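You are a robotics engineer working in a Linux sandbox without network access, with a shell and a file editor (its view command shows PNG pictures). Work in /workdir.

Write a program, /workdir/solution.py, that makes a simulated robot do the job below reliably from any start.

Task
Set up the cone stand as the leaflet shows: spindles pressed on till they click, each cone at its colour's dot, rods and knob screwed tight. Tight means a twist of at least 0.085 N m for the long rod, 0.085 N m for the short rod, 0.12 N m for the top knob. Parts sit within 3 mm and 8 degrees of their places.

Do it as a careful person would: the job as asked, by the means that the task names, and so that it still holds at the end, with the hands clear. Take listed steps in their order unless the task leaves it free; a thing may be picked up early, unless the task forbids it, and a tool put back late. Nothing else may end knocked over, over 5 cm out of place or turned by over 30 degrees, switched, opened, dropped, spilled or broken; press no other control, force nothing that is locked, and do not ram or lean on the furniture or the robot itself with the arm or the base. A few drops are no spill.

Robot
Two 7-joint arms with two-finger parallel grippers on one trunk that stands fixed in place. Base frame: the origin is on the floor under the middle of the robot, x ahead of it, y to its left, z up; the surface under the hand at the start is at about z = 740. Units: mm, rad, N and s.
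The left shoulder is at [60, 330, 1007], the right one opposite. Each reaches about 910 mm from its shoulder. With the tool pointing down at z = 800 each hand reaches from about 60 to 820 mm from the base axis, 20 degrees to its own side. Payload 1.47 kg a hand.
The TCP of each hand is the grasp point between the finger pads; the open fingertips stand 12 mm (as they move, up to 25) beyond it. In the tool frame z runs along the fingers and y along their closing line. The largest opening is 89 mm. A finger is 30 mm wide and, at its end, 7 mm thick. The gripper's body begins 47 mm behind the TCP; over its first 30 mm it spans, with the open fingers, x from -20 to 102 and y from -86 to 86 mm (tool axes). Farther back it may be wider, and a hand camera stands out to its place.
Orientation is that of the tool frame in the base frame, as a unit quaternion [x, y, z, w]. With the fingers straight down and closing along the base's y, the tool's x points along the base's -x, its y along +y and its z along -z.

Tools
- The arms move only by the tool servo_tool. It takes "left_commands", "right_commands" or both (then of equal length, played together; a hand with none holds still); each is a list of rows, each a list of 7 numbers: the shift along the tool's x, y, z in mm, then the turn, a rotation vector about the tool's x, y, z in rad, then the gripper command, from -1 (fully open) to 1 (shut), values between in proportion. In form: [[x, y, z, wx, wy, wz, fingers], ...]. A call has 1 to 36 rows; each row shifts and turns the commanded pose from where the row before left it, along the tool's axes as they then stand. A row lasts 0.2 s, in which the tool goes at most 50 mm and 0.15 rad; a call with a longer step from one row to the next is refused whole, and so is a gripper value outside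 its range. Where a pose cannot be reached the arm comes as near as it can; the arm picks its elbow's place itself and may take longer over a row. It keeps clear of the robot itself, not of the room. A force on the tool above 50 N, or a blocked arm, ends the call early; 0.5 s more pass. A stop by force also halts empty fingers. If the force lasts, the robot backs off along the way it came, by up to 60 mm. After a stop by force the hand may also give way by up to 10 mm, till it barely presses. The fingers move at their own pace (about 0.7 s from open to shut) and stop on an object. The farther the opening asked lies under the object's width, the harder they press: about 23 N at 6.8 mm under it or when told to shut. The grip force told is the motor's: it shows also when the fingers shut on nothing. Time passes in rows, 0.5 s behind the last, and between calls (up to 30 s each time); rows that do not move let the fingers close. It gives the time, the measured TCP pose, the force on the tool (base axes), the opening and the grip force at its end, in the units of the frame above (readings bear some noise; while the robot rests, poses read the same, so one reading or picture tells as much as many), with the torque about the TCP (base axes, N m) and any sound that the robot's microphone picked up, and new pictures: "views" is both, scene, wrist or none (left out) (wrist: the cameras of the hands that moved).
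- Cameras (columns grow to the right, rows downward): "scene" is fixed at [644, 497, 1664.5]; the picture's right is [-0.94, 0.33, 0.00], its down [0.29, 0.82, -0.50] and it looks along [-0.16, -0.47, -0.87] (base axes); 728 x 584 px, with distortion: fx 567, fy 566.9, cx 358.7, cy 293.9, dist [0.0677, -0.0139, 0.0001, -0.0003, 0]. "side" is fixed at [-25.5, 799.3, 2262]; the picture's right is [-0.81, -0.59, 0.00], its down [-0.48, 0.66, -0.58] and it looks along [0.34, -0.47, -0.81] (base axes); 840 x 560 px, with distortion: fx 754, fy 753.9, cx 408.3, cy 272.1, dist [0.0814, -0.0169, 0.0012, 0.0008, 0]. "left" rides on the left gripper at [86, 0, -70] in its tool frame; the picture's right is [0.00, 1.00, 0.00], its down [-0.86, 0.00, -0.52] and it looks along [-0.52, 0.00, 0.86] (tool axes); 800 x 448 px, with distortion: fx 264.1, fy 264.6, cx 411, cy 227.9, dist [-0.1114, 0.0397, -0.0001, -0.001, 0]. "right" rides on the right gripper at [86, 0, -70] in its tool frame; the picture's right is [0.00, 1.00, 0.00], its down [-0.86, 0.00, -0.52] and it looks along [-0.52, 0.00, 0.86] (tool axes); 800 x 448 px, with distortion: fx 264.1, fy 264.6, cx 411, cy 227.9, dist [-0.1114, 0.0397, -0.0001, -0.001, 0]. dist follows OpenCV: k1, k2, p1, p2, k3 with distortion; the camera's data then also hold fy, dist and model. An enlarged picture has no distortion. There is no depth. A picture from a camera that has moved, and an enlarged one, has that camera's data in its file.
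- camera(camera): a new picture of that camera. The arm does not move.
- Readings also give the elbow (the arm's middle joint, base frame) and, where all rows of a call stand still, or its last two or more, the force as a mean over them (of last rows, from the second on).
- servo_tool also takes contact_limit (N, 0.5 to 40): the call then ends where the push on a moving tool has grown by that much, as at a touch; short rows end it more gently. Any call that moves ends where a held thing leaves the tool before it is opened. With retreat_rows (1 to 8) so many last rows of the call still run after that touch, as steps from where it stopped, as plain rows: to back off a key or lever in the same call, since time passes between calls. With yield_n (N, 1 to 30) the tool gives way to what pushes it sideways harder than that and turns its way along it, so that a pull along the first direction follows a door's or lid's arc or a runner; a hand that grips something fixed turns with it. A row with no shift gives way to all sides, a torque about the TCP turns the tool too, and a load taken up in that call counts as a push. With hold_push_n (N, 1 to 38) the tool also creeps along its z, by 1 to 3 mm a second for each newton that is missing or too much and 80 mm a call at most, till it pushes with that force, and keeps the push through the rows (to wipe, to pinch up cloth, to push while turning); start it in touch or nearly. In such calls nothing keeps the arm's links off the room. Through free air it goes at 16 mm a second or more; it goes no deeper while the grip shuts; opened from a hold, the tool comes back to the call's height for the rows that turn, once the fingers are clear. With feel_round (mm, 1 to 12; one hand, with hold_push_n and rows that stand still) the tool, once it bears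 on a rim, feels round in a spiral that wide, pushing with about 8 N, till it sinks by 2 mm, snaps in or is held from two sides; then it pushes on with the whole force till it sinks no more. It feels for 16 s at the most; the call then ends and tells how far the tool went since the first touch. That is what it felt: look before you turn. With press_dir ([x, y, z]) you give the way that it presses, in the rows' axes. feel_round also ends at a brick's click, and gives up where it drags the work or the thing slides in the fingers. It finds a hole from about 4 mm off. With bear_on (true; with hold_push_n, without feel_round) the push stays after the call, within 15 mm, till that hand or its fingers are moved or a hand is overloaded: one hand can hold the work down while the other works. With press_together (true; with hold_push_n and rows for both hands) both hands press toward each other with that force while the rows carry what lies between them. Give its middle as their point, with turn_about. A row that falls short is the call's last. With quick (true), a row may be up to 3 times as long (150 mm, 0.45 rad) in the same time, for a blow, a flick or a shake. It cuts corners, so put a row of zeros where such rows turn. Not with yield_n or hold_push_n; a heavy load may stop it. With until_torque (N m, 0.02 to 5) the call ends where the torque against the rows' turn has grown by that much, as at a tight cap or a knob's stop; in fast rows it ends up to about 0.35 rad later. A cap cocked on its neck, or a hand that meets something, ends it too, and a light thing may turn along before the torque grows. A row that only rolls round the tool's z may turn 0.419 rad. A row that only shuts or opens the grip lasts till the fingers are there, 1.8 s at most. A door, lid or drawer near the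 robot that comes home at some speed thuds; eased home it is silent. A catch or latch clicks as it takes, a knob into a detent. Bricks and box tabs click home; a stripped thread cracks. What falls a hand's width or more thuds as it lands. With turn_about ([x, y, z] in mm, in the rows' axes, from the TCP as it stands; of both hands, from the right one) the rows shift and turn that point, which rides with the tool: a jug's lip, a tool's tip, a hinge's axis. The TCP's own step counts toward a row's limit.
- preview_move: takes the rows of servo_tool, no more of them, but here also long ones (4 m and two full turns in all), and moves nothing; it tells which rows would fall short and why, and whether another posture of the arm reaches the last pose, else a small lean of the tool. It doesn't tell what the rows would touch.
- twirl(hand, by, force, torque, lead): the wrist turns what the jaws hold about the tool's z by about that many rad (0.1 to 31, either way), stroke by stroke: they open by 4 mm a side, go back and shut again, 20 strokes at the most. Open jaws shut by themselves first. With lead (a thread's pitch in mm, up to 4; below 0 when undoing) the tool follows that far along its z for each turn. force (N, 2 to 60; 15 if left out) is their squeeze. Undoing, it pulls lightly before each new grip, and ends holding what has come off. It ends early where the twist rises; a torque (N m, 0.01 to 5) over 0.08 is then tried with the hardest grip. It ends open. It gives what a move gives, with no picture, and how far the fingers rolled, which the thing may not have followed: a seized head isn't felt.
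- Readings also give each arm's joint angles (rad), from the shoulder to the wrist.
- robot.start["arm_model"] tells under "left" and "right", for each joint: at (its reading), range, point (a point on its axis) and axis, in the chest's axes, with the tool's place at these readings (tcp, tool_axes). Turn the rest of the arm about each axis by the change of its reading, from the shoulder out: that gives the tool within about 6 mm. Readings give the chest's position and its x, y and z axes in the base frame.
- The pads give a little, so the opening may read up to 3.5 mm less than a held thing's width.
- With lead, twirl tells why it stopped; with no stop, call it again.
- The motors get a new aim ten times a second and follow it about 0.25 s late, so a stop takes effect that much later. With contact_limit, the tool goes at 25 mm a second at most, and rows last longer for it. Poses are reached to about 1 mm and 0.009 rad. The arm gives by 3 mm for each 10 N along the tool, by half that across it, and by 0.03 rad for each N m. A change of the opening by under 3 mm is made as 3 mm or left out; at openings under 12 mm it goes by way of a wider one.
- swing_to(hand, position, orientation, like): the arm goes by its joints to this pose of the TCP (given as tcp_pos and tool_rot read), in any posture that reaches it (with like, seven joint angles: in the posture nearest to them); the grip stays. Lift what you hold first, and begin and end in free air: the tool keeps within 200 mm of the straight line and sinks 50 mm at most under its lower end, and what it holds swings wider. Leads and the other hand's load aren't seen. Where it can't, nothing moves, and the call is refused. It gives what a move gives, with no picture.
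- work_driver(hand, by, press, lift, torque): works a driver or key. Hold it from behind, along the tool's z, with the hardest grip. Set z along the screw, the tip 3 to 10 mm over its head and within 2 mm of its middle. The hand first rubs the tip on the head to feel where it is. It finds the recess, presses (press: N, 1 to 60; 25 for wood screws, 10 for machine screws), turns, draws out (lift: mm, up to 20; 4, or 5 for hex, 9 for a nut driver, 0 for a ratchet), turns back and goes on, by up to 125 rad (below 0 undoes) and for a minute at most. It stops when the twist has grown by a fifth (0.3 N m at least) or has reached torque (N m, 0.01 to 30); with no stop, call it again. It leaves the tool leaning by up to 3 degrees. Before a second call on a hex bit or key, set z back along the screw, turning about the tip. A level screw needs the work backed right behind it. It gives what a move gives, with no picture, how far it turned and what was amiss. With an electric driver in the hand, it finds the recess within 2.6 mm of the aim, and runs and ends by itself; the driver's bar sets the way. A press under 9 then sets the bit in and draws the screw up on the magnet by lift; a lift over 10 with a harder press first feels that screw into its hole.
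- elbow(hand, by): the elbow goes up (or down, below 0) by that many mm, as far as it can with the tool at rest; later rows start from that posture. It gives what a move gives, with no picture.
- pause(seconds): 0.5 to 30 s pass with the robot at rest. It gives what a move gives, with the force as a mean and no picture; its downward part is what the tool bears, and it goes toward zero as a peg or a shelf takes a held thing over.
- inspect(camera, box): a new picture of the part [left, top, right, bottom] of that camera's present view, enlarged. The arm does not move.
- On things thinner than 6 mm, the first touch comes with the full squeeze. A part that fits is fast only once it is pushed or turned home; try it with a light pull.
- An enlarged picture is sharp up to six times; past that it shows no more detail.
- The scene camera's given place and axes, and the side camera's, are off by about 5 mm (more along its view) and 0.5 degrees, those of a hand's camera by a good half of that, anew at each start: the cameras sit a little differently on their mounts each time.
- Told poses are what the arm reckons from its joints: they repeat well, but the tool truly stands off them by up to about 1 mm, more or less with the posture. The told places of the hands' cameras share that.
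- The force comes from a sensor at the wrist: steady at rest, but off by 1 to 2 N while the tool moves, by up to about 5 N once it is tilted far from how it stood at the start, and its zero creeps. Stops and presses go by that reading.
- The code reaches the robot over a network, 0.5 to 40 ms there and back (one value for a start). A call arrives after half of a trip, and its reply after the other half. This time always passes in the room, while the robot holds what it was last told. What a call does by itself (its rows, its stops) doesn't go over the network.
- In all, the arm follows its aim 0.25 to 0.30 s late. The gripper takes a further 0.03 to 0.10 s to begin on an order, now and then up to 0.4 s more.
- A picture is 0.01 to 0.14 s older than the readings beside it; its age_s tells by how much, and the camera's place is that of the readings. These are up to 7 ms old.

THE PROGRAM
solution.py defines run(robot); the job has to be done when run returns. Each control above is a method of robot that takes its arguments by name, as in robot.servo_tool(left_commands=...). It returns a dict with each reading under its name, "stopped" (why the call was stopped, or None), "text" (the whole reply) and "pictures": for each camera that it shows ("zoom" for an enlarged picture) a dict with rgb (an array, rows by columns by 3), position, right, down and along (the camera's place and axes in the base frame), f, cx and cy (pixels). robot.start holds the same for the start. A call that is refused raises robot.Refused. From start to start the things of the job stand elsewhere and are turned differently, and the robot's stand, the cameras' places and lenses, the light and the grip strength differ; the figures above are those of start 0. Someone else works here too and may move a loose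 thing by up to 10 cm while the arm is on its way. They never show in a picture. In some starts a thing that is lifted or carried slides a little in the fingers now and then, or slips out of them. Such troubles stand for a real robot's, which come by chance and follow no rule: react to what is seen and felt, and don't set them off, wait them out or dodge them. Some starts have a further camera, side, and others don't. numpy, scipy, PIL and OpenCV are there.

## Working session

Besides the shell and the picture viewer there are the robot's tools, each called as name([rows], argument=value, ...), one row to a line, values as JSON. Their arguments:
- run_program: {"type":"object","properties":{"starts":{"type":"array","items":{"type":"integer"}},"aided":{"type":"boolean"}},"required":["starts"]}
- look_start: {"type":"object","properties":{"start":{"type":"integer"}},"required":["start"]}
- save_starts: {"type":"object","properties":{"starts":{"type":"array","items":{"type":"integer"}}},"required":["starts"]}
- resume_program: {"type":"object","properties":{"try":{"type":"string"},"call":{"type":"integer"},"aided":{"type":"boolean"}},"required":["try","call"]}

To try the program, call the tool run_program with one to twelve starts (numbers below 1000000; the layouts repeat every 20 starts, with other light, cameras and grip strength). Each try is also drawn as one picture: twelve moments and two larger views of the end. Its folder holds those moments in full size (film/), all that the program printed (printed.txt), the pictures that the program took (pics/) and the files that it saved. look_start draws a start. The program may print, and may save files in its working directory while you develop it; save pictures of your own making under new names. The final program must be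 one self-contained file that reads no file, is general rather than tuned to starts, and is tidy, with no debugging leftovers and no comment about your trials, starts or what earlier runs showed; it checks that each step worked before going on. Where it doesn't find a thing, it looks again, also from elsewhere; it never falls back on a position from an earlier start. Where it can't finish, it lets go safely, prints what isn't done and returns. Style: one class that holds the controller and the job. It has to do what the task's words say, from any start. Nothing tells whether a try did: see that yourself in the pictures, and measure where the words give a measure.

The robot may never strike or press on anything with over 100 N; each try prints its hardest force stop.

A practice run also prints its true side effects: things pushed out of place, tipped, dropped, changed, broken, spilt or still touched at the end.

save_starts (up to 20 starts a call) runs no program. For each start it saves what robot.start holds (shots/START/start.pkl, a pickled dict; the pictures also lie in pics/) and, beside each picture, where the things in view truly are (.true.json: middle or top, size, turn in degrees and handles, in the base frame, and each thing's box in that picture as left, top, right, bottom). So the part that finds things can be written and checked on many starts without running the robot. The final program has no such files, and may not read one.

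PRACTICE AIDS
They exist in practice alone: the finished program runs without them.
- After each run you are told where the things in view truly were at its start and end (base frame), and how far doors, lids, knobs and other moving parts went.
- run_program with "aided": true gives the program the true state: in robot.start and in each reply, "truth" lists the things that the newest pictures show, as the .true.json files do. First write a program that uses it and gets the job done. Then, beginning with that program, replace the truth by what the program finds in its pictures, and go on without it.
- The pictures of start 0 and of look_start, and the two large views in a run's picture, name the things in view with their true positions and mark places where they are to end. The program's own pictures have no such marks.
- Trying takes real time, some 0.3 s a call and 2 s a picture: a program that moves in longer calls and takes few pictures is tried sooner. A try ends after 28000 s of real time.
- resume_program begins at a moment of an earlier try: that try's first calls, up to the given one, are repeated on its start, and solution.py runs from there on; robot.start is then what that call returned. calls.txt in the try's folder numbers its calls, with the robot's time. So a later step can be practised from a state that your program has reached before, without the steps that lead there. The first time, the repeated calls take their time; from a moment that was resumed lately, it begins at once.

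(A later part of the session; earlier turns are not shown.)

```bash
cd /workdir; ls; ls runs; wc -l src/*.py; cat mk.sh; cat devtail.py; cat ed.py
```

```text
__pycache__
cal.py
cal1.pkl
dev.py
devtail.py
e1.py
e2.py
e3.py
e4.py
ed.py
lib.py
mk.sh
mont.py
o0.txt
o1.txt
pics
runs
shapefit.py
shots
solution.py
src
start0
t0.py
t1.py
t10.py
t11.py
t12.py
t2.py
t3.py
t4.py
t5.py
t6.py
t7.py
t8.py
t9.py
viz.py
vw.py
002_start1
003_start1
004_start1
005_start1
006_start1
007_start1
008_start1
009_start1
010_start1
011_start1
012_start1
013_start1
014_start1
015_start12
015_start14
016_start0
016_start12
016_start2
016_start3
016_start4
016_start5
016_start6
016_start7
016_start8
016_start9
017_start10
017_start4
018_start0
018_start1
019_start2
019_start3
019_start4
019_start5
019_start6
019_start7
  427 src/a_vision.py
  246 src/a_wfind.py
  250 src/b_arm.py
  194 src/c_base.py
  421 src/d_job.py
 1538 total
#!/bin/bash
# mk.sh dev [resume-state]  |  mk.sh final
cd /workdir
if [ "$1" = final ]; then cat src/*.py > solution.py; else cat src/*.py devtail.py > solution.py; echo "RESUME='/workdir/$2'" >> solution.py; [ -n "$3" ] && cat $3 >> solution.py; fi
python3 -m py_compile solution.py && python3 -c "import solution"


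import pickle,time,zlib,traceback,sys,os
np.set_printoptions(precision=2,suppress=True,linewidth=200)
_settle=settle
class Dev(ConeStand):
    def __init__(s,robot):
        s.n=0; s.f=open('log.txt','w'); s.views=0; os.makedirs('v',exist_ok=True); os.makedirs('st',exist_ok=True); s.truth=None; s.t0=time.time()
        if 'dist' not in robot.start.get('pictures',{}).get('left',{}) or robot.start['clock']>0:
            s.robot=robot; s.__dict__.update(pickle.load(open(RESUME,'rb'))); s.now=dict(robot.start); s.resumed=True
        else: super().__init__(robot); s.resumed=False
        global settle
        def logged(views,thing,play,hinge=None):
            r=_settle(views,thing,play,hinge)
            if len(views)<3 and hasattr(views[0],'id'):
                s.log('  settle',thing.kind,[v.id for v in views],'play',play,'d',r.foot-thing.foot,'axis',r.axis,'score %.2f'%r.score,r.colour or '')
                pickle.dump(([v.id for v in views],thing,r,play),open(f'v/fit{views[-1].id:03d}.pkl','wb'))
            return r
        settle=logged
    def log(s,*a): print(*a,file=s.f,flush=True)
    def call(s,tool,**k):
        t=time.time()
        try: r=super().call(tool,**k)
        except s.robot.Refused as e: s.log('REFUSED',tool,str(e)[:200]); raise
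        s.n+=1
        if 'truth' in r and tool in('inspect','camera'): s.truth=r['truth']
        for h in [h for h in SIDES if h+'_commands' in k or k.get('hand')==h]:
            ex=[l[:110] for l in r['text'].split('\n') if l and not l.startswith(('left_','right_','clock','chest')) and 'joints allow' not in l]
            opt={a:b for a,b in k.items() if a in('contact_limit','hold_push_n','feel_round','until_torque')}
            s.log(s.n,tool[:5],h[0],r[h+'_tcp_pos'],'F',r[h+'_ft_force'],'Tz',r[h+'_ft_torque'][2],'o',r[h+'_opening'],'j7',r[h+'_joint angles'][6],'t',r['clock'],*opt.items(),*ex)
        return r
    def view_of(s,hand,picture,opening,fix):
        v=super().view_of(hand,picture,opening,fix); s.views+=1; v.id=s.views
        pic=dict(picture); pic['rgb']=cv2.imencode('.png',picture['rgb'])[1]
        pickle.dump((hand,pic,opening,fix,s.white[hand],s.holds[hand],s.truth,s.n),open(f'v/{v.id:03d}.pkl','wb'))
        hold=s.holds[hand]
        if hold and s.truth:
            th=carried(hold,v.position,v.axes); T=[e for e in s.truth if hold.kind in e['name'].split()[-1] and np.linalg.norm(middle(th)-e['centre'])<40]
            for e in T: s.log('  HOLD',v.id,hold.kind,'true-believed (tool)',v.axes.T@(e['centre']-middle(th)),'tilt',e['tilt'],round(angle(th.axis,UP)/DEG))
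        return v
    def snapshot(s):
        pickle.dump({k:getattr(s,k) for k in 'lens fix white jaws aim holds world steps n views'.split()},open(f'st/{s.n}.pkl','wb'))
    def fit(s,step):
        s.snapshot(); s.log('=====',s.n,step.name,'real %.0f'%(time.time()-s.t0)); super().fit(step)
    def plan_fetch(s,step):
        p=super().plan_fetch(step); s.log('  plan',p.picker,p.hand,p.thing.foot,p.thing.axis,'cost %.1f'%p.cost,{k:round(float(v),2) for k,v in p.style.keywords.items()},'lean',round(p.lean/DEG),p.direct); return p
    def survey(s):
        s.log('===== survey',s.n); super().survey(); s.log('  plate',s.world.plate.foot,s.world.plate.yaw,'trays',len(s.world.trays),'walls',len(s.world.walls))
        for t in s.world.loose: s.log('   ',t.kind,t.colour or '',t.foot,t.axis,'%.2f'%t.score)
    def recover(s): s.snapshot(); s.log('===== recover',s.n); super().recover()
    def rise_over(s,h,seat): r=super().rise_over(h,seat); s.log('  rise %.1f'%r, 'xy',(s.in_hand(h).foot-seat)[:2]); return r
    def work(s):
        if not s.resumed: return super().work()
        s.find_plate_,s.survey_=s.find_plate,s.survey
        def once(*a): del s.find_plate
        def once2(*a): del s.survey
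        s.find_plate=once; s.survey=once2; s.calibrate=lambda h:[]; s.list_steps=lambda c:None
        super().work()
_init=Mishap.__init__
def run(robot):
    d=Dev(robot)
    Mishap.__init__=lambda e,*a:(d.log('!!!!! MISHAP',d.n,*a),_init(e,*a))[1]
    try: d.run()
    except Exception: print(traceback.format_exc()[-700:])
    print('calls',d.n,'views',d.views,'real %.0f'%(time.time()-d.t0))
import glob
def rep(a,b,n=1):
    hits=[f for f in sorted(glob.glob('/workdir/src/*.py'))+['/workdir/devtail.py'] if a in open(f).read()]
    assert len(hits)==1,(hits,a[:70])
    s=open(hits[0]).read(); assert n==0 or s.count(a)==n,(s.count(a),a[:70]); open(hits[0],'w').write(s.replace(a,b))
def func(name,new):
    """replace a whole def (top level or method)"""
    import re
    for f in sorted(glob.glob('/workdir/src/*.py')):
        s=open(f).read(); m=re.search(r'^( *)def '+name+r'\(',s,re.M)
        if m:
            ind=len(m.group(1)); rest=s[m.end():]; e=re.search(r'\n+(?= {0,%d}[^ \n])'%ind,rest)
            end=m.end()+(e.start() if e else len(rest.rstrip('\n')))
            open(f,'w').write(s[:m.start()]+new.strip('\n')+s[end:]); return
    raise KeyError(name)
```

```bash
cd /workdir; cat src/a_vision.py src/a_wfind.py
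```

```text
"""Sets up the thread cone stand: spindles, pads, holders, rods, cones, guide ring and knob.

Lengths are in mm and angles in rad, in the robot's base frame unless said otherwise.
A round part's pose is the middle of its foot and the direction of its axis.
"""
from functools import partial
from itertools import permutations, product
from types import SimpleNamespace as Record

import cv2
import numpy as np
from scipy.ndimage import gaussian_filter1d
from scipy.optimize import least_squares
from scipy.spatial.transform import Rotation

UP = np.array([0.0, 0.0, 1.0])
DEG = np.pi / 180

# ---------------------------------------------------------------- the kit

PLATE_HALF, PLATE_CORNER, PLATE_THICK = 90.0, 12.0, 14.0
STUD_OFFSET, DOT_OFFSET, DOT_RADIUS = 49.2, 77.2, 7.8
CORNERS = np.array([[1.0, 1, 0], [-1, 1, 0], [-1, -1, 0], [1, -1, 0]])
COLOURS = ("green", "yellow", "red", "blue")
TRAY_FLOOR, TRAY_RIM, RIM_WIDTH = 6.0, 10.5, 4.0
TRAY_HALVES = ((115.5, 153.5), (135.5, 153.5))
RING_RADIUS, RING_WIRE = 68.4, 1.6

# Profiles as (radius, height, edge that shows from every side), from the foot's axis round to the top's.
PROFILES = {
    "stud": [(9, 0, 0), (3, 0, 1), (3, 6.9, 0), (1.9, 8, 1), (0, 8, 0)],
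    "centre stud": [(9, 0, 0), (3, 0, 1), (3, 8.9, 0), (1.9, 10, 1), (0, 10, 0)],
    "spindle": [(3.1, 8, 0), (3.1, 0.8, 1), (3.9, 0, 0), (7.3, 0, 0), (8, 0.7, 1), (8, 11.3, 1), (7.3, 12, 0),
                (4, 12, 0), (4, 56.5, 0), (2.7, 58, 1), (0, 58, 0)],
    "pad": [(8.7, 4, 0), (8.7, 0, 0), (25.2, 0, 0), (26, 0.8, 0), (26, 8.2, 0), (25.2, 9, 0), (8.9, 9, 1), (8.7, 4, 0)],
    "holder": [(4.4, 20, 0), (4.4, 0, 1), (16.7, 0, 0), (12.7, 34, 0), (4.4, 34, 1), (4.4, 20, 0)],
    "long rod": [(3, 8, 0), (3, 0, 1), (8.4, 0, 0), (9, 0.6, 0), (9, 94.5, 1), (8.5, 95, 0), (3, 95, 0),
                 (3, 103.8, 0), (1.9, 105, 0), (0, 105, 0)],
    "short rod": [(3, 8, 0), (3, 0, 0), (8.4, 0, 0), (9, 0.6, 0), (9, 62.2, 0), (8.5, 62.8, 0), (3, 62.8, 1),
                  (3, 87.8, 0), (1.9, 89, 1), (0, 89, 0)],
    "cone": [(20, 20, 0), (23, 0, 1), (25, 0, 0), (25, 3, 0), (24.6, 4.6, 1), (17, 85.7, 0), (10.5, 85.7, 1),
             (9.3, 94, 0), (7.9, 94, 1), (7.9, 80, 0)],
    "ring": [(3.4, 9, 0), (3.4, 0, 1), (10.4, 0, 0), (11, 0.6, 0), (11, 17.4, 1), (10.4, 18, 0), (4.2, 18, 1), (3.4, 17, 0)],
    "knob": [(3, 5, 0), (3, 0, 1), (9.5, 0, 0), (9.5, 6.2, 0), (14, 6.2, 0), (14, 15.8, 0), (12.1, 18, 1), (0, 18, 0)],
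}
LYING_SLOPE = {"spindle": -4, "holder": -7, "long rod": 0, "short rod": 0, "cone": -5, "knob": 33}
LIGHTNESS = {"spindle": (0.15, 1.5), "pad": (0, 0.45), "holder": (0.4, 2), "long rod": (0.15, 1.5), "short rod": (0, 0.4),
             "ring": (0.3, 2), "knob": (0, 0.4)}
SURE = {"cone": 0.7, "ring": 0.7, "pad": 0.7, "holder": 0.66, "short rod": 0.66, "knob": 0.68, "long rod": 0.58, "spindle": 0.55}


def unit(v):
    return v / np.linalg.norm(v, axis=-1, keepdims=True)


def turn(vector):
    return Rotation.from_rotvec(np.array(vector, float)).as_matrix()


def turn_vector(matrix):
    return Rotation.from_matrix(matrix).as_rotvec()


def swing(a, b):
    """The least turn that takes direction a to direction b."""
    cross = np.cross(a, b)
    size = np.linalg.norm(cross)
    return np.eye(3) if size < 1e-9 else turn(cross / size * np.arctan2(size, a @ b))


def frame_about(axis):
    """A turn that takes the upright to some direction."""
    return swing(UP, axis) if axis[2] > -0.9 else swing(-UP, axis) @ np.diag([1.0, -1, -1])


def heading(yaw):
    return np.array([np.cos(yaw), np.sin(yaw), 0.0])


def angle(a, b):
    return float(np.arccos(np.clip(unit(a) @ unit(b), -1, 1)))


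def wrapped(a, period=2 * np.pi):
    return (a + period / 2) % period - period / 2


def build_shape(profile):
    """Samples a profile's circles and flanks once, so that contours are quick to draw."""
    points = np.array(profile, float)
    steps = np.diff(points[:, :2], axis=0)
    normals = unit(np.c_[steps[:, 1], -steps[:, 0]])
    circles, flanks = [], []
    for i in range(1, len(points) - 1):
        r, h, marked = points[i]
        convex = steps[i - 1, 0] * steps[i, 1] - steps[i - 1, 1] * steps[i, 0] > 0
        count = int(np.clip(r * 3.2, 16, 56))
        if convex or marked:
            circles += [(r, h, t, marked, *normals[i - 1], *normals[i])
                        for t in (np.arange(count) + 0.5) * 2 * np.pi / count]
        if steps[i, 1] > 4:
            count = int(np.clip(steps[i, 1] / 2.2, 4, 22))
            flanks += [(*(points[i, :2] + w * steps[i]), side, steps[i, 0] / steps[i, 1])
                       for w in (np.arange(count) + 0.5) / count for side in (1, -1)]
    rising = np.flatnonzero(steps[:, 1] > 0)
    outer = np.concatenate([points[i:i + 2, :2] + [[0, 1e-4], [0, 0]] for i in rising])
    return Record(circles=np.array(circles).T, flanks=np.array(flanks).T, radii=outer[:, 0], heights=outer[:, 1],
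                  length=outer[-1, 1], radius=outer[:, 0].max())


SHAPES = {kind: build_shape(profile) for kind, profile in PROFILES.items()}


def radius_at(kind, height):
    return np.interp(height, SHAPES[kind].heights, SHAPES[kind].radii, left=0, right=0)


def part(kind, foot, axis=UP, **more):
    """A thing and its pose. `spoke` is the direction of one of the ring's spokes; `cover` lists what may hide it,
    and `buried` is how much of its foot end is out of sight."""
    usual = {"spoke": np.zeros(3), "colour": None, "cover": (), "buried": -1.0, "parts": (), "score": 0.0}
    return Record(kind=kind, foot=np.array(foot, float), axis=np.array(axis, float), **{**usual, **more})


def moved(thing, **changes):
    return Record(**{**vars(thing), **changes})


def carried(thing, position, axes):
    """A thing given in a frame, seen from outside that frame."""
    return moved(thing, foot=position + axes @ thing.foot, axis=axes @ thing.axis, spoke=axes @ thing.spoke)


def point_on(thing, height):
    return thing.foot + np.multiply.outer(height, thing.axis)


def middle(thing):
    return point_on(thing, SHAPES[thing.kind].length / 2 if thing.kind in SHAPES else 0)


def on_plate(plate, local):
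    return plate.foot + np.asarray(local) @ turn(UP * plate.yaw).T


def parts_on(plate):
    return [carried(thing, plate.foot, turn(UP * plate.yaw)) for thing in plate.parts]


def distance_to(thing, points):
    """About how far some points are from a part; 0 inside it."""
    height = (points - thing.foot) @ thing.axis
    nearest = np.clip(height, 0.01, SHAPES[thing.kind].length - 0.01)
    outward = np.linalg.norm(points - point_on(thing, height), axis=-1) - radius_at(thing.kind, nearest)
    return np.hypot(np.maximum(outward, 0), height - nearest)


def unhidden(points, tangents, eye, things):
    """Those points of a contour that none of some parts hides from an eye."""
    for thing in things:
        rays = points[:, None] + unit(eye - points)[:, None] * np.arange(3, 180, 4.0)[:, None]
        shown = distance_to(thing, rays).min(axis=1) > 0.5
        points, tangents = points[shown], tangents[shown]
    return points, tangents


def circle(radius, count):
    t = (np.arange(count) + 0.5) * 2 * np.pi / count
    out = np.c_[np.cos(t), np.sin(t), 0 * t]
    return radius * out, np.cross(UP, out)


def plate_contour(plate, eye):
    """The plate's dots, those of its top edges that face away from the eye, and the cones on it."""
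    rim, along = circle(DOT_RADIUS, 20)
    points, tangents = [rim + c * DOT_OFFSET for c in CORNERS], [along] * 4
    local_eye = turn(UP * plate.yaw).T @ (eye - plate.foot)
    for out in map(heading, np.arange(4) * np.pi / 2):
        if local_eye @ out < PLATE_HALF - 10:
            side = np.cross(UP, out)
            points.append(out * (PLATE_HALF - 0.3) + np.outer(np.linspace(-66, 66, 6), side))
            tangents.append(np.tile(side, (6, 1)))
    cones = [thing for thing in parts_on(plate) if thing.kind == "cone"]
    flat = unhidden(on_plate(plate, np.vstack(points)), np.vstack(tangents) @ turn(UP * plate.yaw).T, eye, cones)
    return tuple(map(np.vstack, zip(flat, *[[column[::4] for column in contour(cone, eye)] for cone in cones])))


def rim_of(tray, margin, count):
    """Points and tangents along the top of a tray's rim, at some distance outward from its inner edge."""
    corners = on_plate(tray, CORNERS * np.r_[tray.half + margin, 0] + UP * (TRAY_RIM - TRAY_FLOOR))
    sides = np.roll(corners, -1, axis=0) - corners
    points = corners + ((np.arange(count) + 0.5) / count)[:, None, None] * sides
    return points.reshape(-1, 3), np.tile(unit(sides), (count, 1))


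def contour(thing, eye):
    """Points and tangents of the edges that a thing shows to an eye."""
    if thing.kind == "tray":
        return tuple(map(np.vstack, zip(rim_of(thing, 0, 13), rim_of(thing, RIM_WIDTH, 4))))
    if thing.kind == "plate":
        return plate_contour(thing, eye)
    if thing.kind == "dot":
        rim, along = circle(DOT_RADIUS, 32)
        return thing.foot + rim, along
    shape = SHAPES[thing.kind]
    high = (eye - thing.foot) @ thing.axis
    toward = eye - thing.foot - high * thing.axis + [1e-6, 2e-6, 3e-6]
    away = np.linalg.norm(toward)
    frame = np.array([toward / away, np.cross(thing.axis, toward / away), thing.axis])
    r, h, t, marked, r1, h1, r2, h2 = shape.circles
    before, after = (nr * (away * np.cos(t) - r) + nh * (high - h) > 0 for nr, nh in ((r1, h1), (r2, h2)))
    shown = (before != after) | (before & (marked > 0))
    r, h, t = r[shown], h[shown], t[shown]
    points, tangents = [np.c_[r * np.cos(t), r * np.sin(t), h]], [np.c_[-np.sin(t), np.cos(t), 0 * t]]
    r, h, side, slope = shape.flanks
    cos = (r + slope * (high - h)) / away
    sin = side * np.sqrt(np.maximum(1 - cos ** 2, 0))
    points.append(np.c_[r * cos, r * sin, h][abs(cos) < 1])
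    tangents.append(np.c_[slope * cos, slope * sin, 1 + 0 * h][abs(cos) < 1])
    if thing.kind == "ring":
        for radius in (RING_RADIUS - RING_WIRE, RING_RADIUS + RING_WIRE):
            rim, along = circle(radius, 24)
            points.append(rim + UP * RING_WIRE)
            tangents.append(along)
        for third in np.arange(3 if thing.spoke.any() else 0) * 2 * np.pi / 3:
            out = turn(UP * third) @ frame @ thing.spoke
            for side in np.cross(UP, out) * [[RING_WIRE], [-RING_WIRE]]:
                points.append(np.outer(np.linspace(20, 60, 8), out) + side + UP * RING_WIRE)
                tangents.append(np.tile(out, (8, 1)))
    points, tangents = np.vstack(points), np.vstack(tangents)
    rays = points[:, None] + unit([away, 0, high] - points)[:, None] * np.geomspace(1.5, shape.length + 20, 18)[:, None]
    hidden = (np.hypot(rays[..., 0], rays[..., 1]) < radius_at(thing.kind, rays[..., 2]) - 0.2).any(axis=1)
    hidden |= points[:, 2] < thing.buried
    return unhidden(thing.foot + points[~hidden] @ frame, unit(tangents[~hidden]) @ frame, eye, thing.cover)


# ---------------------------------------------------------------- pictures

def make_view(picture, fix=np.zeros(6)):
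    """An enlarged picture with its camera, the camera's mounting error taken out."""
    u, _, v = np.linalg.svd(np.array([picture["right"], picture["down"], picture["along"]], float))
    axes = turn(fix[3:]) @ u @ v
    lens = np.array([[picture["f"], 0, picture["cx"] - 0.5], [0, picture["f"], picture["cy"] - 0.5], [0, 0, 1]])
    return Record(picture=picture, rgb=np.ascontiguousarray(picture["rgb"]), f=picture["f"], matrix=lens @ axes,
                  eye=np.array(picture["position"], float) + (u @ v).T @ fix[:3], edges={}, blind=None, smooth=None)


def project(view, points):
    q = (points - view.eye) @ view.matrix.T
    return q[..., :2] / np.maximum(q[..., 2:], 1e-3)


def in_sight(view, pixels, margin=2):
    rows, columns = view.rgb.shape[:2]
    inside = ((pixels >= margin) & (pixels < [columns - margin, rows - margin])).all(axis=-1)
    if view.blind is not None:
        at = np.where(inside[..., None], pixels, 0).astype(int)
        inside &= view.blind[at[..., 1], at[..., 0]] == 0
    return inside


def sample(image, pixels):
    pixels = np.clip(pixels, -9, 9999).astype(np.float32)
    return cv2.remap(image, pixels[..., 0], pixels[..., 1], cv2.INTER_LINEAR, borderMode=cv2.BORDER_REPLICATE)


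def colour_at(view, points):
    """The median colour at those of some points that are in sight, or None."""
    pixels = project(view, points)
    pixels = pixels[in_sight(view, pixels)]
    return np.median(sample(view.rgb, pixels[None])[0], axis=0) if len(pixels) >= 0.3 * len(points) else None


def colour_name(rgb):
    if rgb is None or rgb.max() - rgb.min() < 0.2 * rgb.max() + 5:
        return None
    hue = cv2.cvtColor(np.float32([[rgb]]) / 255, cv2.COLOR_RGB2HSV)[0, 0, 0]
    return "red" if hue < 20 or hue > 320 else "yellow" if hue < 75 else "green" if hue < 180 else "blue"


def edge_maps(view, reach):
    """For eight directions, how clear an edge runs that way within some pixels of each pixel."""
    reach = int(round(reach))
    if None not in view.edges:
        image = cv2.GaussianBlur(np.sqrt(view.rgb.astype(np.float32) + 12) * 22, (0, 0), 0.9)
        gx, gy = (cv2.Sobel(image, cv2.CV_32F, *order, scale=1 / 8) for order in ((1, 0), (0, 1)))
        xx, yy, xy = (cv2.GaussianBlur((a * b).mean(axis=2), (0, 0), 0.8) for a, b in ((gx, gx), (gy, gy), (gx, gy)))
        power = np.hypot(xx - yy, 2 * xy) + 1e-6
        strength = np.sqrt(power)
        strength = np.maximum(strength - 0.8 * cv2.blur(np.minimum(strength, 3), (15, 15)), 0)
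        clear = strength ** 2 / (strength ** 2 + 2.0 ** 2) * 255
        cos, sin = (xx - yy) / power, 2 * xy / power
        view.edges[None] = [(clear * np.clip((cos * np.float32(np.cos(t)) + sin * np.float32(np.sin(t)) - 0.6) / 0.3, 0, 1))
                            .astype(np.uint8) for t in np.arange(8) * np.pi / 4]
    if reach not in view.edges:
        disc = cv2.getStructuringElement(cv2.MORPH_ELLIPSE, (2 * reach + 1,) * 2)
        maps = np.array([cv2.addWeighted(cv2.dilate(m, disc), 0.8, m, 0.2, 0) for m in view.edges[None]])
        maps[:, [0, -1]] = maps[:, :, [0, -1]] = 60
        if view.blind is not None:
            maps[:, view.blind > 0] = 60
        view.edges[reach] = maps
    return view.edges[reach]


def image_normals(view, points, tangents):
    pixels = project(view, points)
    along = unit(project(view, points + 0.1 * tangents) - pixels + 1e-9)
    return pixels, along[:, ::-1] * [1, -1]


def match(view, thing, shifts, tolerance, most=70):
    """How well a thing's contour lies on the picture's edges (0 to 1), for each of many shifts."""
    points, tangents = contour(thing, view.eye)
    if len(points) < 8:
        return np.zeros(len(shifts))
    some = np.linspace(0, len(points) - 1, min(most, len(points))).astype(int)
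    _, normals = image_normals(view, points[some], tangents[some])
    maps = edge_maps(view, tolerance * view.f / (50 * round(np.linalg.norm(thing.foot - view.eye) / 50 + 0.5)))
    way = np.round(np.arctan2(normals[:, 1], normals[:, 0]) * 8 / np.pi).astype(np.int32) % 8
< truncated lines 320-393 >
...scores.argmax()], score=scores.max()))
    return max(fits, key=lambda fit: fit.score)


def search_plate(view, plate, half, yaws):
    """The plate within some distance and turn of where it was thought to be."""
    for step in (4.0, 1.0) if half > 15 else (1.0,):
        plate = best_fit([view], [moved(plate, yaw=plate.yaw + yaw) for yaw in yaws], grid(half, step), 0.7 * step)
        half, yaws = 5, np.arange(-3, 3.1, 0.75) * DEG
    return plate


def seen_dots(view, plate):
    """The plate's dots that show clearly, by the number of their corner."""
    dots = (refine([view], part("dot", place), slack=(3, 3, 0.02), lean=0.001) for place in on_plate(plate, CORNERS * DOT_OFFSET))
    return {i: dot for i, dot in enumerate(dots) if dot.score > 0.75}


def mounting_error(views, plate):
    """From several views of the plate's dots: the camera's mounting error, the plate's pose and the misfit."""
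    sightings = []
    for view in views:
        dots = seen_dots(view, search_plate(view, plate, 14, np.arange(-3, 3.1, 0.75) * DEG))
        if len(dots) >= 2:
            sightings.append((view, list(dots), project(view, np.array([dot.foot for dot in dots.values()]))))

    def misfit(x):
        places = on_plate(moved(plate, foot=x[6:9], yaw=x[9] / 100), CORNERS * DOT_OFFSET)
        rows = [(project(make_view(view.picture, x[:6] / [1, 1, 1, 100, 100, 100]), places[corners]) - pixels).ravel()
                * np.linalg.norm(view.eye - plate.foot) / view.f for view, corners, pixels in sightings]
        return np.concatenate(rows + [x[:6] * [0.1, 0.1, 0.1, 0.4, 0.4, 0.4], [(x[8] - plate.foot[2]) * 0.1]])

    fit = least_squares(misfit, np.r_[np.zeros(6), plate.foot, plate.yaw * 100], loss="soft_l1", f_scale=0.4)
    error = np.sqrt(np.mean(fit.fun[:-7] ** 2)) if len(sightings) >= 4 else np.inf
    return fit.x[:6] / [1, 1, 1, 100, 100, 100], moved(plate, foot=fit.x[6:9], yaw=fit.x[9] / 100), error


# ---------------------------------------------------------------- finding things

def sees(view, thing):
    return bool(in_sight(view, project(view, point_on(thing, np.array([0, SHAPES[thing.kind].length])))).all())


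def shade(view, rgb):
    """Colours as shares of the plate's white."""
    return rgb / view.white


def top_view(views, centre, step):
    """The median colour, over some views, of a level grid of points; NaN where none shows it."""
    x, y = np.meshgrid(np.arange(-420, 421, step), np.arange(-760, 761, step), indexing="ij")
    points = centre + np.dstack([x, y, 0 * x])
    layers = []
    for view in views:
        pixels = project(view, points)
        layers.append(np.where(in_sight(view, pixels)[..., None], shade(view, sample(view.rgb, pixels)), np.inf))
    layers = np.sort(np.array(layers, np.float32), axis=0)
    count = np.isfinite(layers[..., :1]).sum(axis=0)
    return points, np.where(count > 0, np.take_along_axis(layers, (np.maximum(count - 1, 0) // 2)[None], 0)[0], np.nan)


def regions(mask, points, smallest):
    """The outlines of a mask's larger patches, as points."""
    mask = cv2.morphologyEx(mask.astype(np.uint8), cv2.MORPH_OPEN, np.ones((5, 5)))
    outlines = [points[c[:, 0, 1], c[:, 0, 0], :2].astype(np.float32)
                for c in cv2.findContours(mask, cv2.RETR_EXTERNAL, cv2.CHAIN_APPROX_SIMPLE)[0]]
    return [outline for outline in outlines if cv2.contourArea(outline) > smallest]


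def within(box, points, margin=0.0):
    local = (points - box.foot) @ turn(UP * box.yaw)
    return (abs(local[..., :2]) < box.half + margin).all(axis=-1)


def find_trays_and_leaflet(views, plate):
    """The grey trays as rectangles, and the outlines of other large pale things, such as the leaflet."""
    points, colours = top_view(views, plate.foot - UP * (PLATE_THICK - TRAY_FLOOR), 2.0)
    blueness = colours[..., 2] / (colours[..., 0] + 1e-3)
    neutral = (blueness > 0.84) & (blueness < 1.4) & ~within(moved(plate, half=PLATE_HALF), points, 4)
    trays = []
    for outline in regions(neutral & (colours[..., 1] < 0.9), points, 25000):
        centre, _, yaw = cv2.minAreaRect(outline)
        guesses = [part("tray", [*centre, points[0, 0, 2]], yaw=(yaw + quarter + off) * DEG, half=np.array(half))
                   for half in TRAY_HALVES for quarter in (0, 90) for off in (-3, -1.5, 0, 1.5, 3)]
        near = sorted(views, key=lambda view: -in_sight(view, project(view, rim_of(guesses[0], 0, 9)[0])).sum())[:4]
        tray = best_fit(near, guesses, grid(48, 3), 2.5)
        tray = best_fit(near, [moved(tray, yaw=tray.yaw + off * DEG) for off in np.arange(-1.5, 1.6, 0.25)], grid(5, 0.7), 0.8)
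        if tray.score > 0.45 and not any(within(other, tray.foot) for other in trays):
            trays.append(tray)
            neutral &= ~within(tray, points, 8)
    pale = neutral & (colours[..., 1] > 0.3) & (points[..., 0] > plate.foot[0] - 50)
    return trays, [cv2.convexHull(outline)[:, 0] for outline in regions(pale, points, 8000)]


def resting_poses(kind, unusual):
    """The ways that a part can rest on a level top, each with its middle over the origin."""
    shape = SHAPES[kind]
    poses = [] if unusual else [part(kind, np.zeros(3))]
    if unusual and kind in ("holder", "knob"):
        poses.append(part(kind, UP * shape.length, -UP))
    if kind in LYING_SLOPE and unusual == (kind != "spindle"):
        slope = LYING_SLOPE[kind] * DEG
        height = (shape.radii * np.cos(slope) - shape.heights * np.sin(slope)).max()
        for yaw in np.arange(0, 360, 10 if shape.length > 40 else 20) * DEG:
            poses.append(part(kind, UP * height - heading(yaw) * np.cos(slope) * shape.length / 2,
                              heading(yaw) * np.cos(slope) + UP * np.sin(slope)))
    return poses


def skin(thing, eye):
    """Points on the side of a part that faces an eye."""
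    if thing.kind == "pad":
        return thing.foot + thing.axis * 9 + circle(18, 16)[0]
    heights = np.linspace(0.15, 0.75, 12) * SHAPES[thing.kind].length
    toward = eye - thing.foot
    toward = unit(toward - (toward @ thing.axis) * thing.axis + 1e-6)
    return np.vstack([point_on(thing, heights) + np.outer(radius_at(thing.kind, heights), turn(thing.axis * a) @ toward)
                      for a in (-0.5, 0, 0.5)])


def looks_right(view, thing):
    """Whether the colour inside a part's contour suits its kind."""
    rgb = colour_at(view, skin(thing, view.eye))
    if rgb is None:
        return False
    colour = shade(view, rgb)
    tint = np.ptp(colour) / (colour.max() + 0.1)
    if thing.kind == "cone":
        return tint > 0.25
    low, high = LIGHTNESS.get(thing.kind, (0, 2))
    return tint < 0.33 and low < colour.mean() < high


def rating(views, thing, tolerance=0.7):
    """How well a part fits the views that show it: by its edges, marked down where its colour is wrong."""
    scores = [match(view, thing, np.zeros((1, 3)), tolerance + np.linalg.norm(thing.foot - view.eye) / view.f / 2, 200)[0]
              * (1 if looks_right(view, thing) else 0.6) for view in views if sees(view, thing)]
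    scores = np.sort(scores)[len(scores) // 4:]
    return float(np.mean(scores)) * (1 if len(scores) > 1 or len(views) == 1 else 0.7) if len(scores) else 0.0


def busy(view, points):
    """How much edge there is near some points' places in a picture; 1 out of sight."""
    if "busy" not in view.edges:
        view.edges["busy"] = cv2.blur(edge_maps(view, 2).max(axis=0), (21, 21))
    pixels = project(view, points)
    return np.where(in_sight(view, pixels, 8), sample(view.edges["busy"], pixels[None])[0] / 255, 1.0)


def candidates(views, poses, cells, most):
    """The best places for a part in some poses, among cells of floor points."""
    fits = []
    for points in cells:
        centre = points.mean(axis=0)
        near = [view for view in views if sees(view, moved(poses[0], foot=poses[0].foot + centre))]
        near = sorted(near, key=lambda view: np.linalg.norm(view.eye - centre))[:3]
        if len(near) < min(2, len(views)):
            continue
        if poses[0].kind == "spindle":
            points = points[np.min([busy(view, points + middle(poses[0])) for view in near], axis=0) > 0.15]
        for pose in poses if len(points) else ():
            guess = moved(pose, foot=pose.foot + centre)
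            scores = np.mean([match(view, guess, points - centre, 2.2, 48) for view in near], axis=0)
            for _ in range(2):
                best = scores.argmax()
                fits.append(moved(pose, foot=pose.foot + points[best], score=scores[best]))
                scores = scores * (np.linalg.norm(points - points[best], axis=1) > 15)
    chosen = []
    for fit in sorted(fits, key=lambda fit: -fit.score):
        if len(chosen) < most and all(np.linalg.norm(middle(fit) - middle(other)) > 10 or fit.axis @ other.axis < 0.5
                                      for other in chosen):
            chosen.append(fit)
    return chosen


def settle(views, thing, play, hinge=None):
    """A part's pose fitted closely to some views, with its rating.

    `play` is how unsure its height is; `hinge`, if given, is the only axis that it can have tilted about.
    """
    near = [view for view in views if sees(view, thing)]
    if not near:
        return moved(thing, score=0.0)
    if play == 0:
        thing = refine(near, best_fit(near, [thing], grid(4, 0.7), 0.8), slack=(3, 3, 0.2), lean=0.001)
    else:
        centre, frame = middle(thing), frame_about(thing.axis)
        tilts = grid(8, 4) @ frame.T if hinge is None else np.outer(np.arange(-12, 13, 1.5), hinge)
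        spins = [turn(tilt * DEG) for tilt in tilts]
        guesses = [moved(thing, foot=centre + spin @ (thing.foot - centre), axis=spin @ thing.axis) for spin in spins]
        shifts = np.vstack([grid(4, 1) + UP * z for z in (-play, 0, play)])
        thing = refine(near, best_fit(near, guesses, shifts, 0.9), slack=(3, 3, play), lean=0.1 if hinge is None else 0.004)
    score = rating(views, thing)
    if thing.kind == "cone":
        colours = [shade(view, rgb) for view in near for rgb in [colour_at(view, skin(thing, view.eye))] if rgb is not None]
        thing = moved(thing, colour=colour_name(200 * np.median(colours, axis=0)) if colours else None)
    if thing.kind == "ring":
        spokes = [moved(thing, spoke=frame_about(thing.axis) @ heading(a * DEG)) for a in np.arange(0, 120, 0.75)]
        thing = max(spokes, key=lambda ring: sum(match(view, ring, np.zeros((1, 3)), 0.6, 400)[0] for view in near[:3]))
    return moved(thing, score=score)


def overlap(a, b):
    heights = np.linspace(0.1, 0.9, 7) * SHAPES[a.kind].length
    return bool((distance_to(b, point_on(a, heights)) < 0.7 * radius_at(a.kind, heights)).any())


def floor_at(world, points):
    """The height of the table, a tray's floor or the plate under some points."""
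    table = world.plate.foot[2] - PLATE_THICK
    heights = np.where(within(moved(world.plate, half=PLATE_HALF), points), table + PLATE_THICK, table)
    for tray in world.trays:
        heights = np.where(within(tray, points, RIM_WIDTH / 2), table + TRAY_FLOOR, heights)
    return heights


def height_play(world, thing):
    """How unsure a resting part's height is: not at all where it stands on one floor, most where it bridges two."""
    if np.ptp(floor_at(world, surface(thing))) > 0:
        return 3.0
    return 0.0 if abs(thing.axis[2]) > 0.95 else 0.7


def wires_of(ring):
    spokes = [np.outer(np.arange(11, 68, 2.0), turn(ring.axis * a) @ ring.spoke) for a in np.arange(3) * 2 * np.pi / 3]
    return point_on(ring, RING_WIRE) + np.vstack([circle(RING_RADIUS, 200)[0] @ frame_about(ring.axis).T] + spokes)


def surface(thing):
    """Points all over a part's outside."""
    length = SHAPES[thing.kind].length
    heights = np.linspace(0.01, length - 0.01, int(length / 6) + 2)[:, None, None]
    points = (circle(1, 20)[0] * radius_at(thing.kind, heights) + UP * heights).reshape(-1, 3)
    points = thing.foot + points @ frame_about(thing.axis).T
    return np.vstack([points, wires_of(thing)[::3] + RING_WIRE * UP]) if thing.kind == "ring" else points


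def without_lines(view, points):
    """A view that has no edges along some lines of points, such as rims and wires."""
    keep = np.ones(view.rgb.shape[:2], np.uint8)
    for pixel, distance in zip(np.clip(project(view, points), -99, 9999), np.linalg.norm(points - view.eye, axis=1)):
        cv2.circle(keep, tuple(map(int, pixel.round())), int(3.5 * view.f / distance + 1), 0, -1)
    edge_maps(view, 1)
    return moved(view, edges={None: [edges * keep for edges in view.edges[None]]})


def floor_cells(world, centre, half):
    """The floor round some point as cells of closely spaced points, without what the leaflet covers."""
    cells = []
    for shift in grid(half, 75):
        points = centre + shift + grid(36, 3)
        points[:, 2] = floor_at(world, points)
        spot = tuple(map(float, points.mean(axis=0)[:2]))
        if abs(shift[0]) < 380 and all(cv2.pointPolygonTest(wall, spot, True) < 25 for wall in world.walls):
            cells.append(points)
    return cells


def find_parts(views, world, cells, wanted):
    """Up to the wanted number of loose parts of each kind; unusual poses are tried where some are missing or doubtful."""
    found = []
    for unusual in (False, True):
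        for kind, count in wanted.items():
            fits = [thing for thing in found if thing.kind == kind]
            poses = resting_poses(kind, unusual)
            if not poses or sum(fit.score > SURE[kind] for fit in fits) >= count:
                continue
            found = [thing for thing in found if thing.kind != kind]
            lines = [rim_of(tray, RIM_WIDTH / 2, 110)[0] for tray in world.trays]
            lines += [wires_of(thing) for thing in found if thing.kind == "ring"]
            plain = [without_lines(view, np.vstack(lines)) for view in views] if kind == "spindle" and lines else views
            fits += [settle(plain, guess, height_play(world, guess)) for guess in candidates(plain, poses, cells, 3 * count + 6)]
            for fit in sorted(fits, key=lambda fit: -fit.score):
                rivals = [thing for thing in found + parts_on(world.plate) if overlap(fit, thing) or overlap(thing, fit)]
                rivals += [thing for thing in world.mistaken if thing.kind == kind and overlap(fit, thing)]
                walled = any(cv2.pointPolygonTest(wall, tuple(map(float, middle(fit)[:2])), False) > 0 for wall in world.walls)
                beaten = [thing for thing in rivals if any(thing is other for other in found) and fit.score > thing.score + 0.1]
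                if (fit.score > SURE[kind] - 0.15 and len(rivals) == len(beaten) and not walled
                        and sum(thing.kind == kind for thing in found) < count):
                    found = [thing for thing in found if not any(thing is other for other in beaten)] + [fit]
    return found
```

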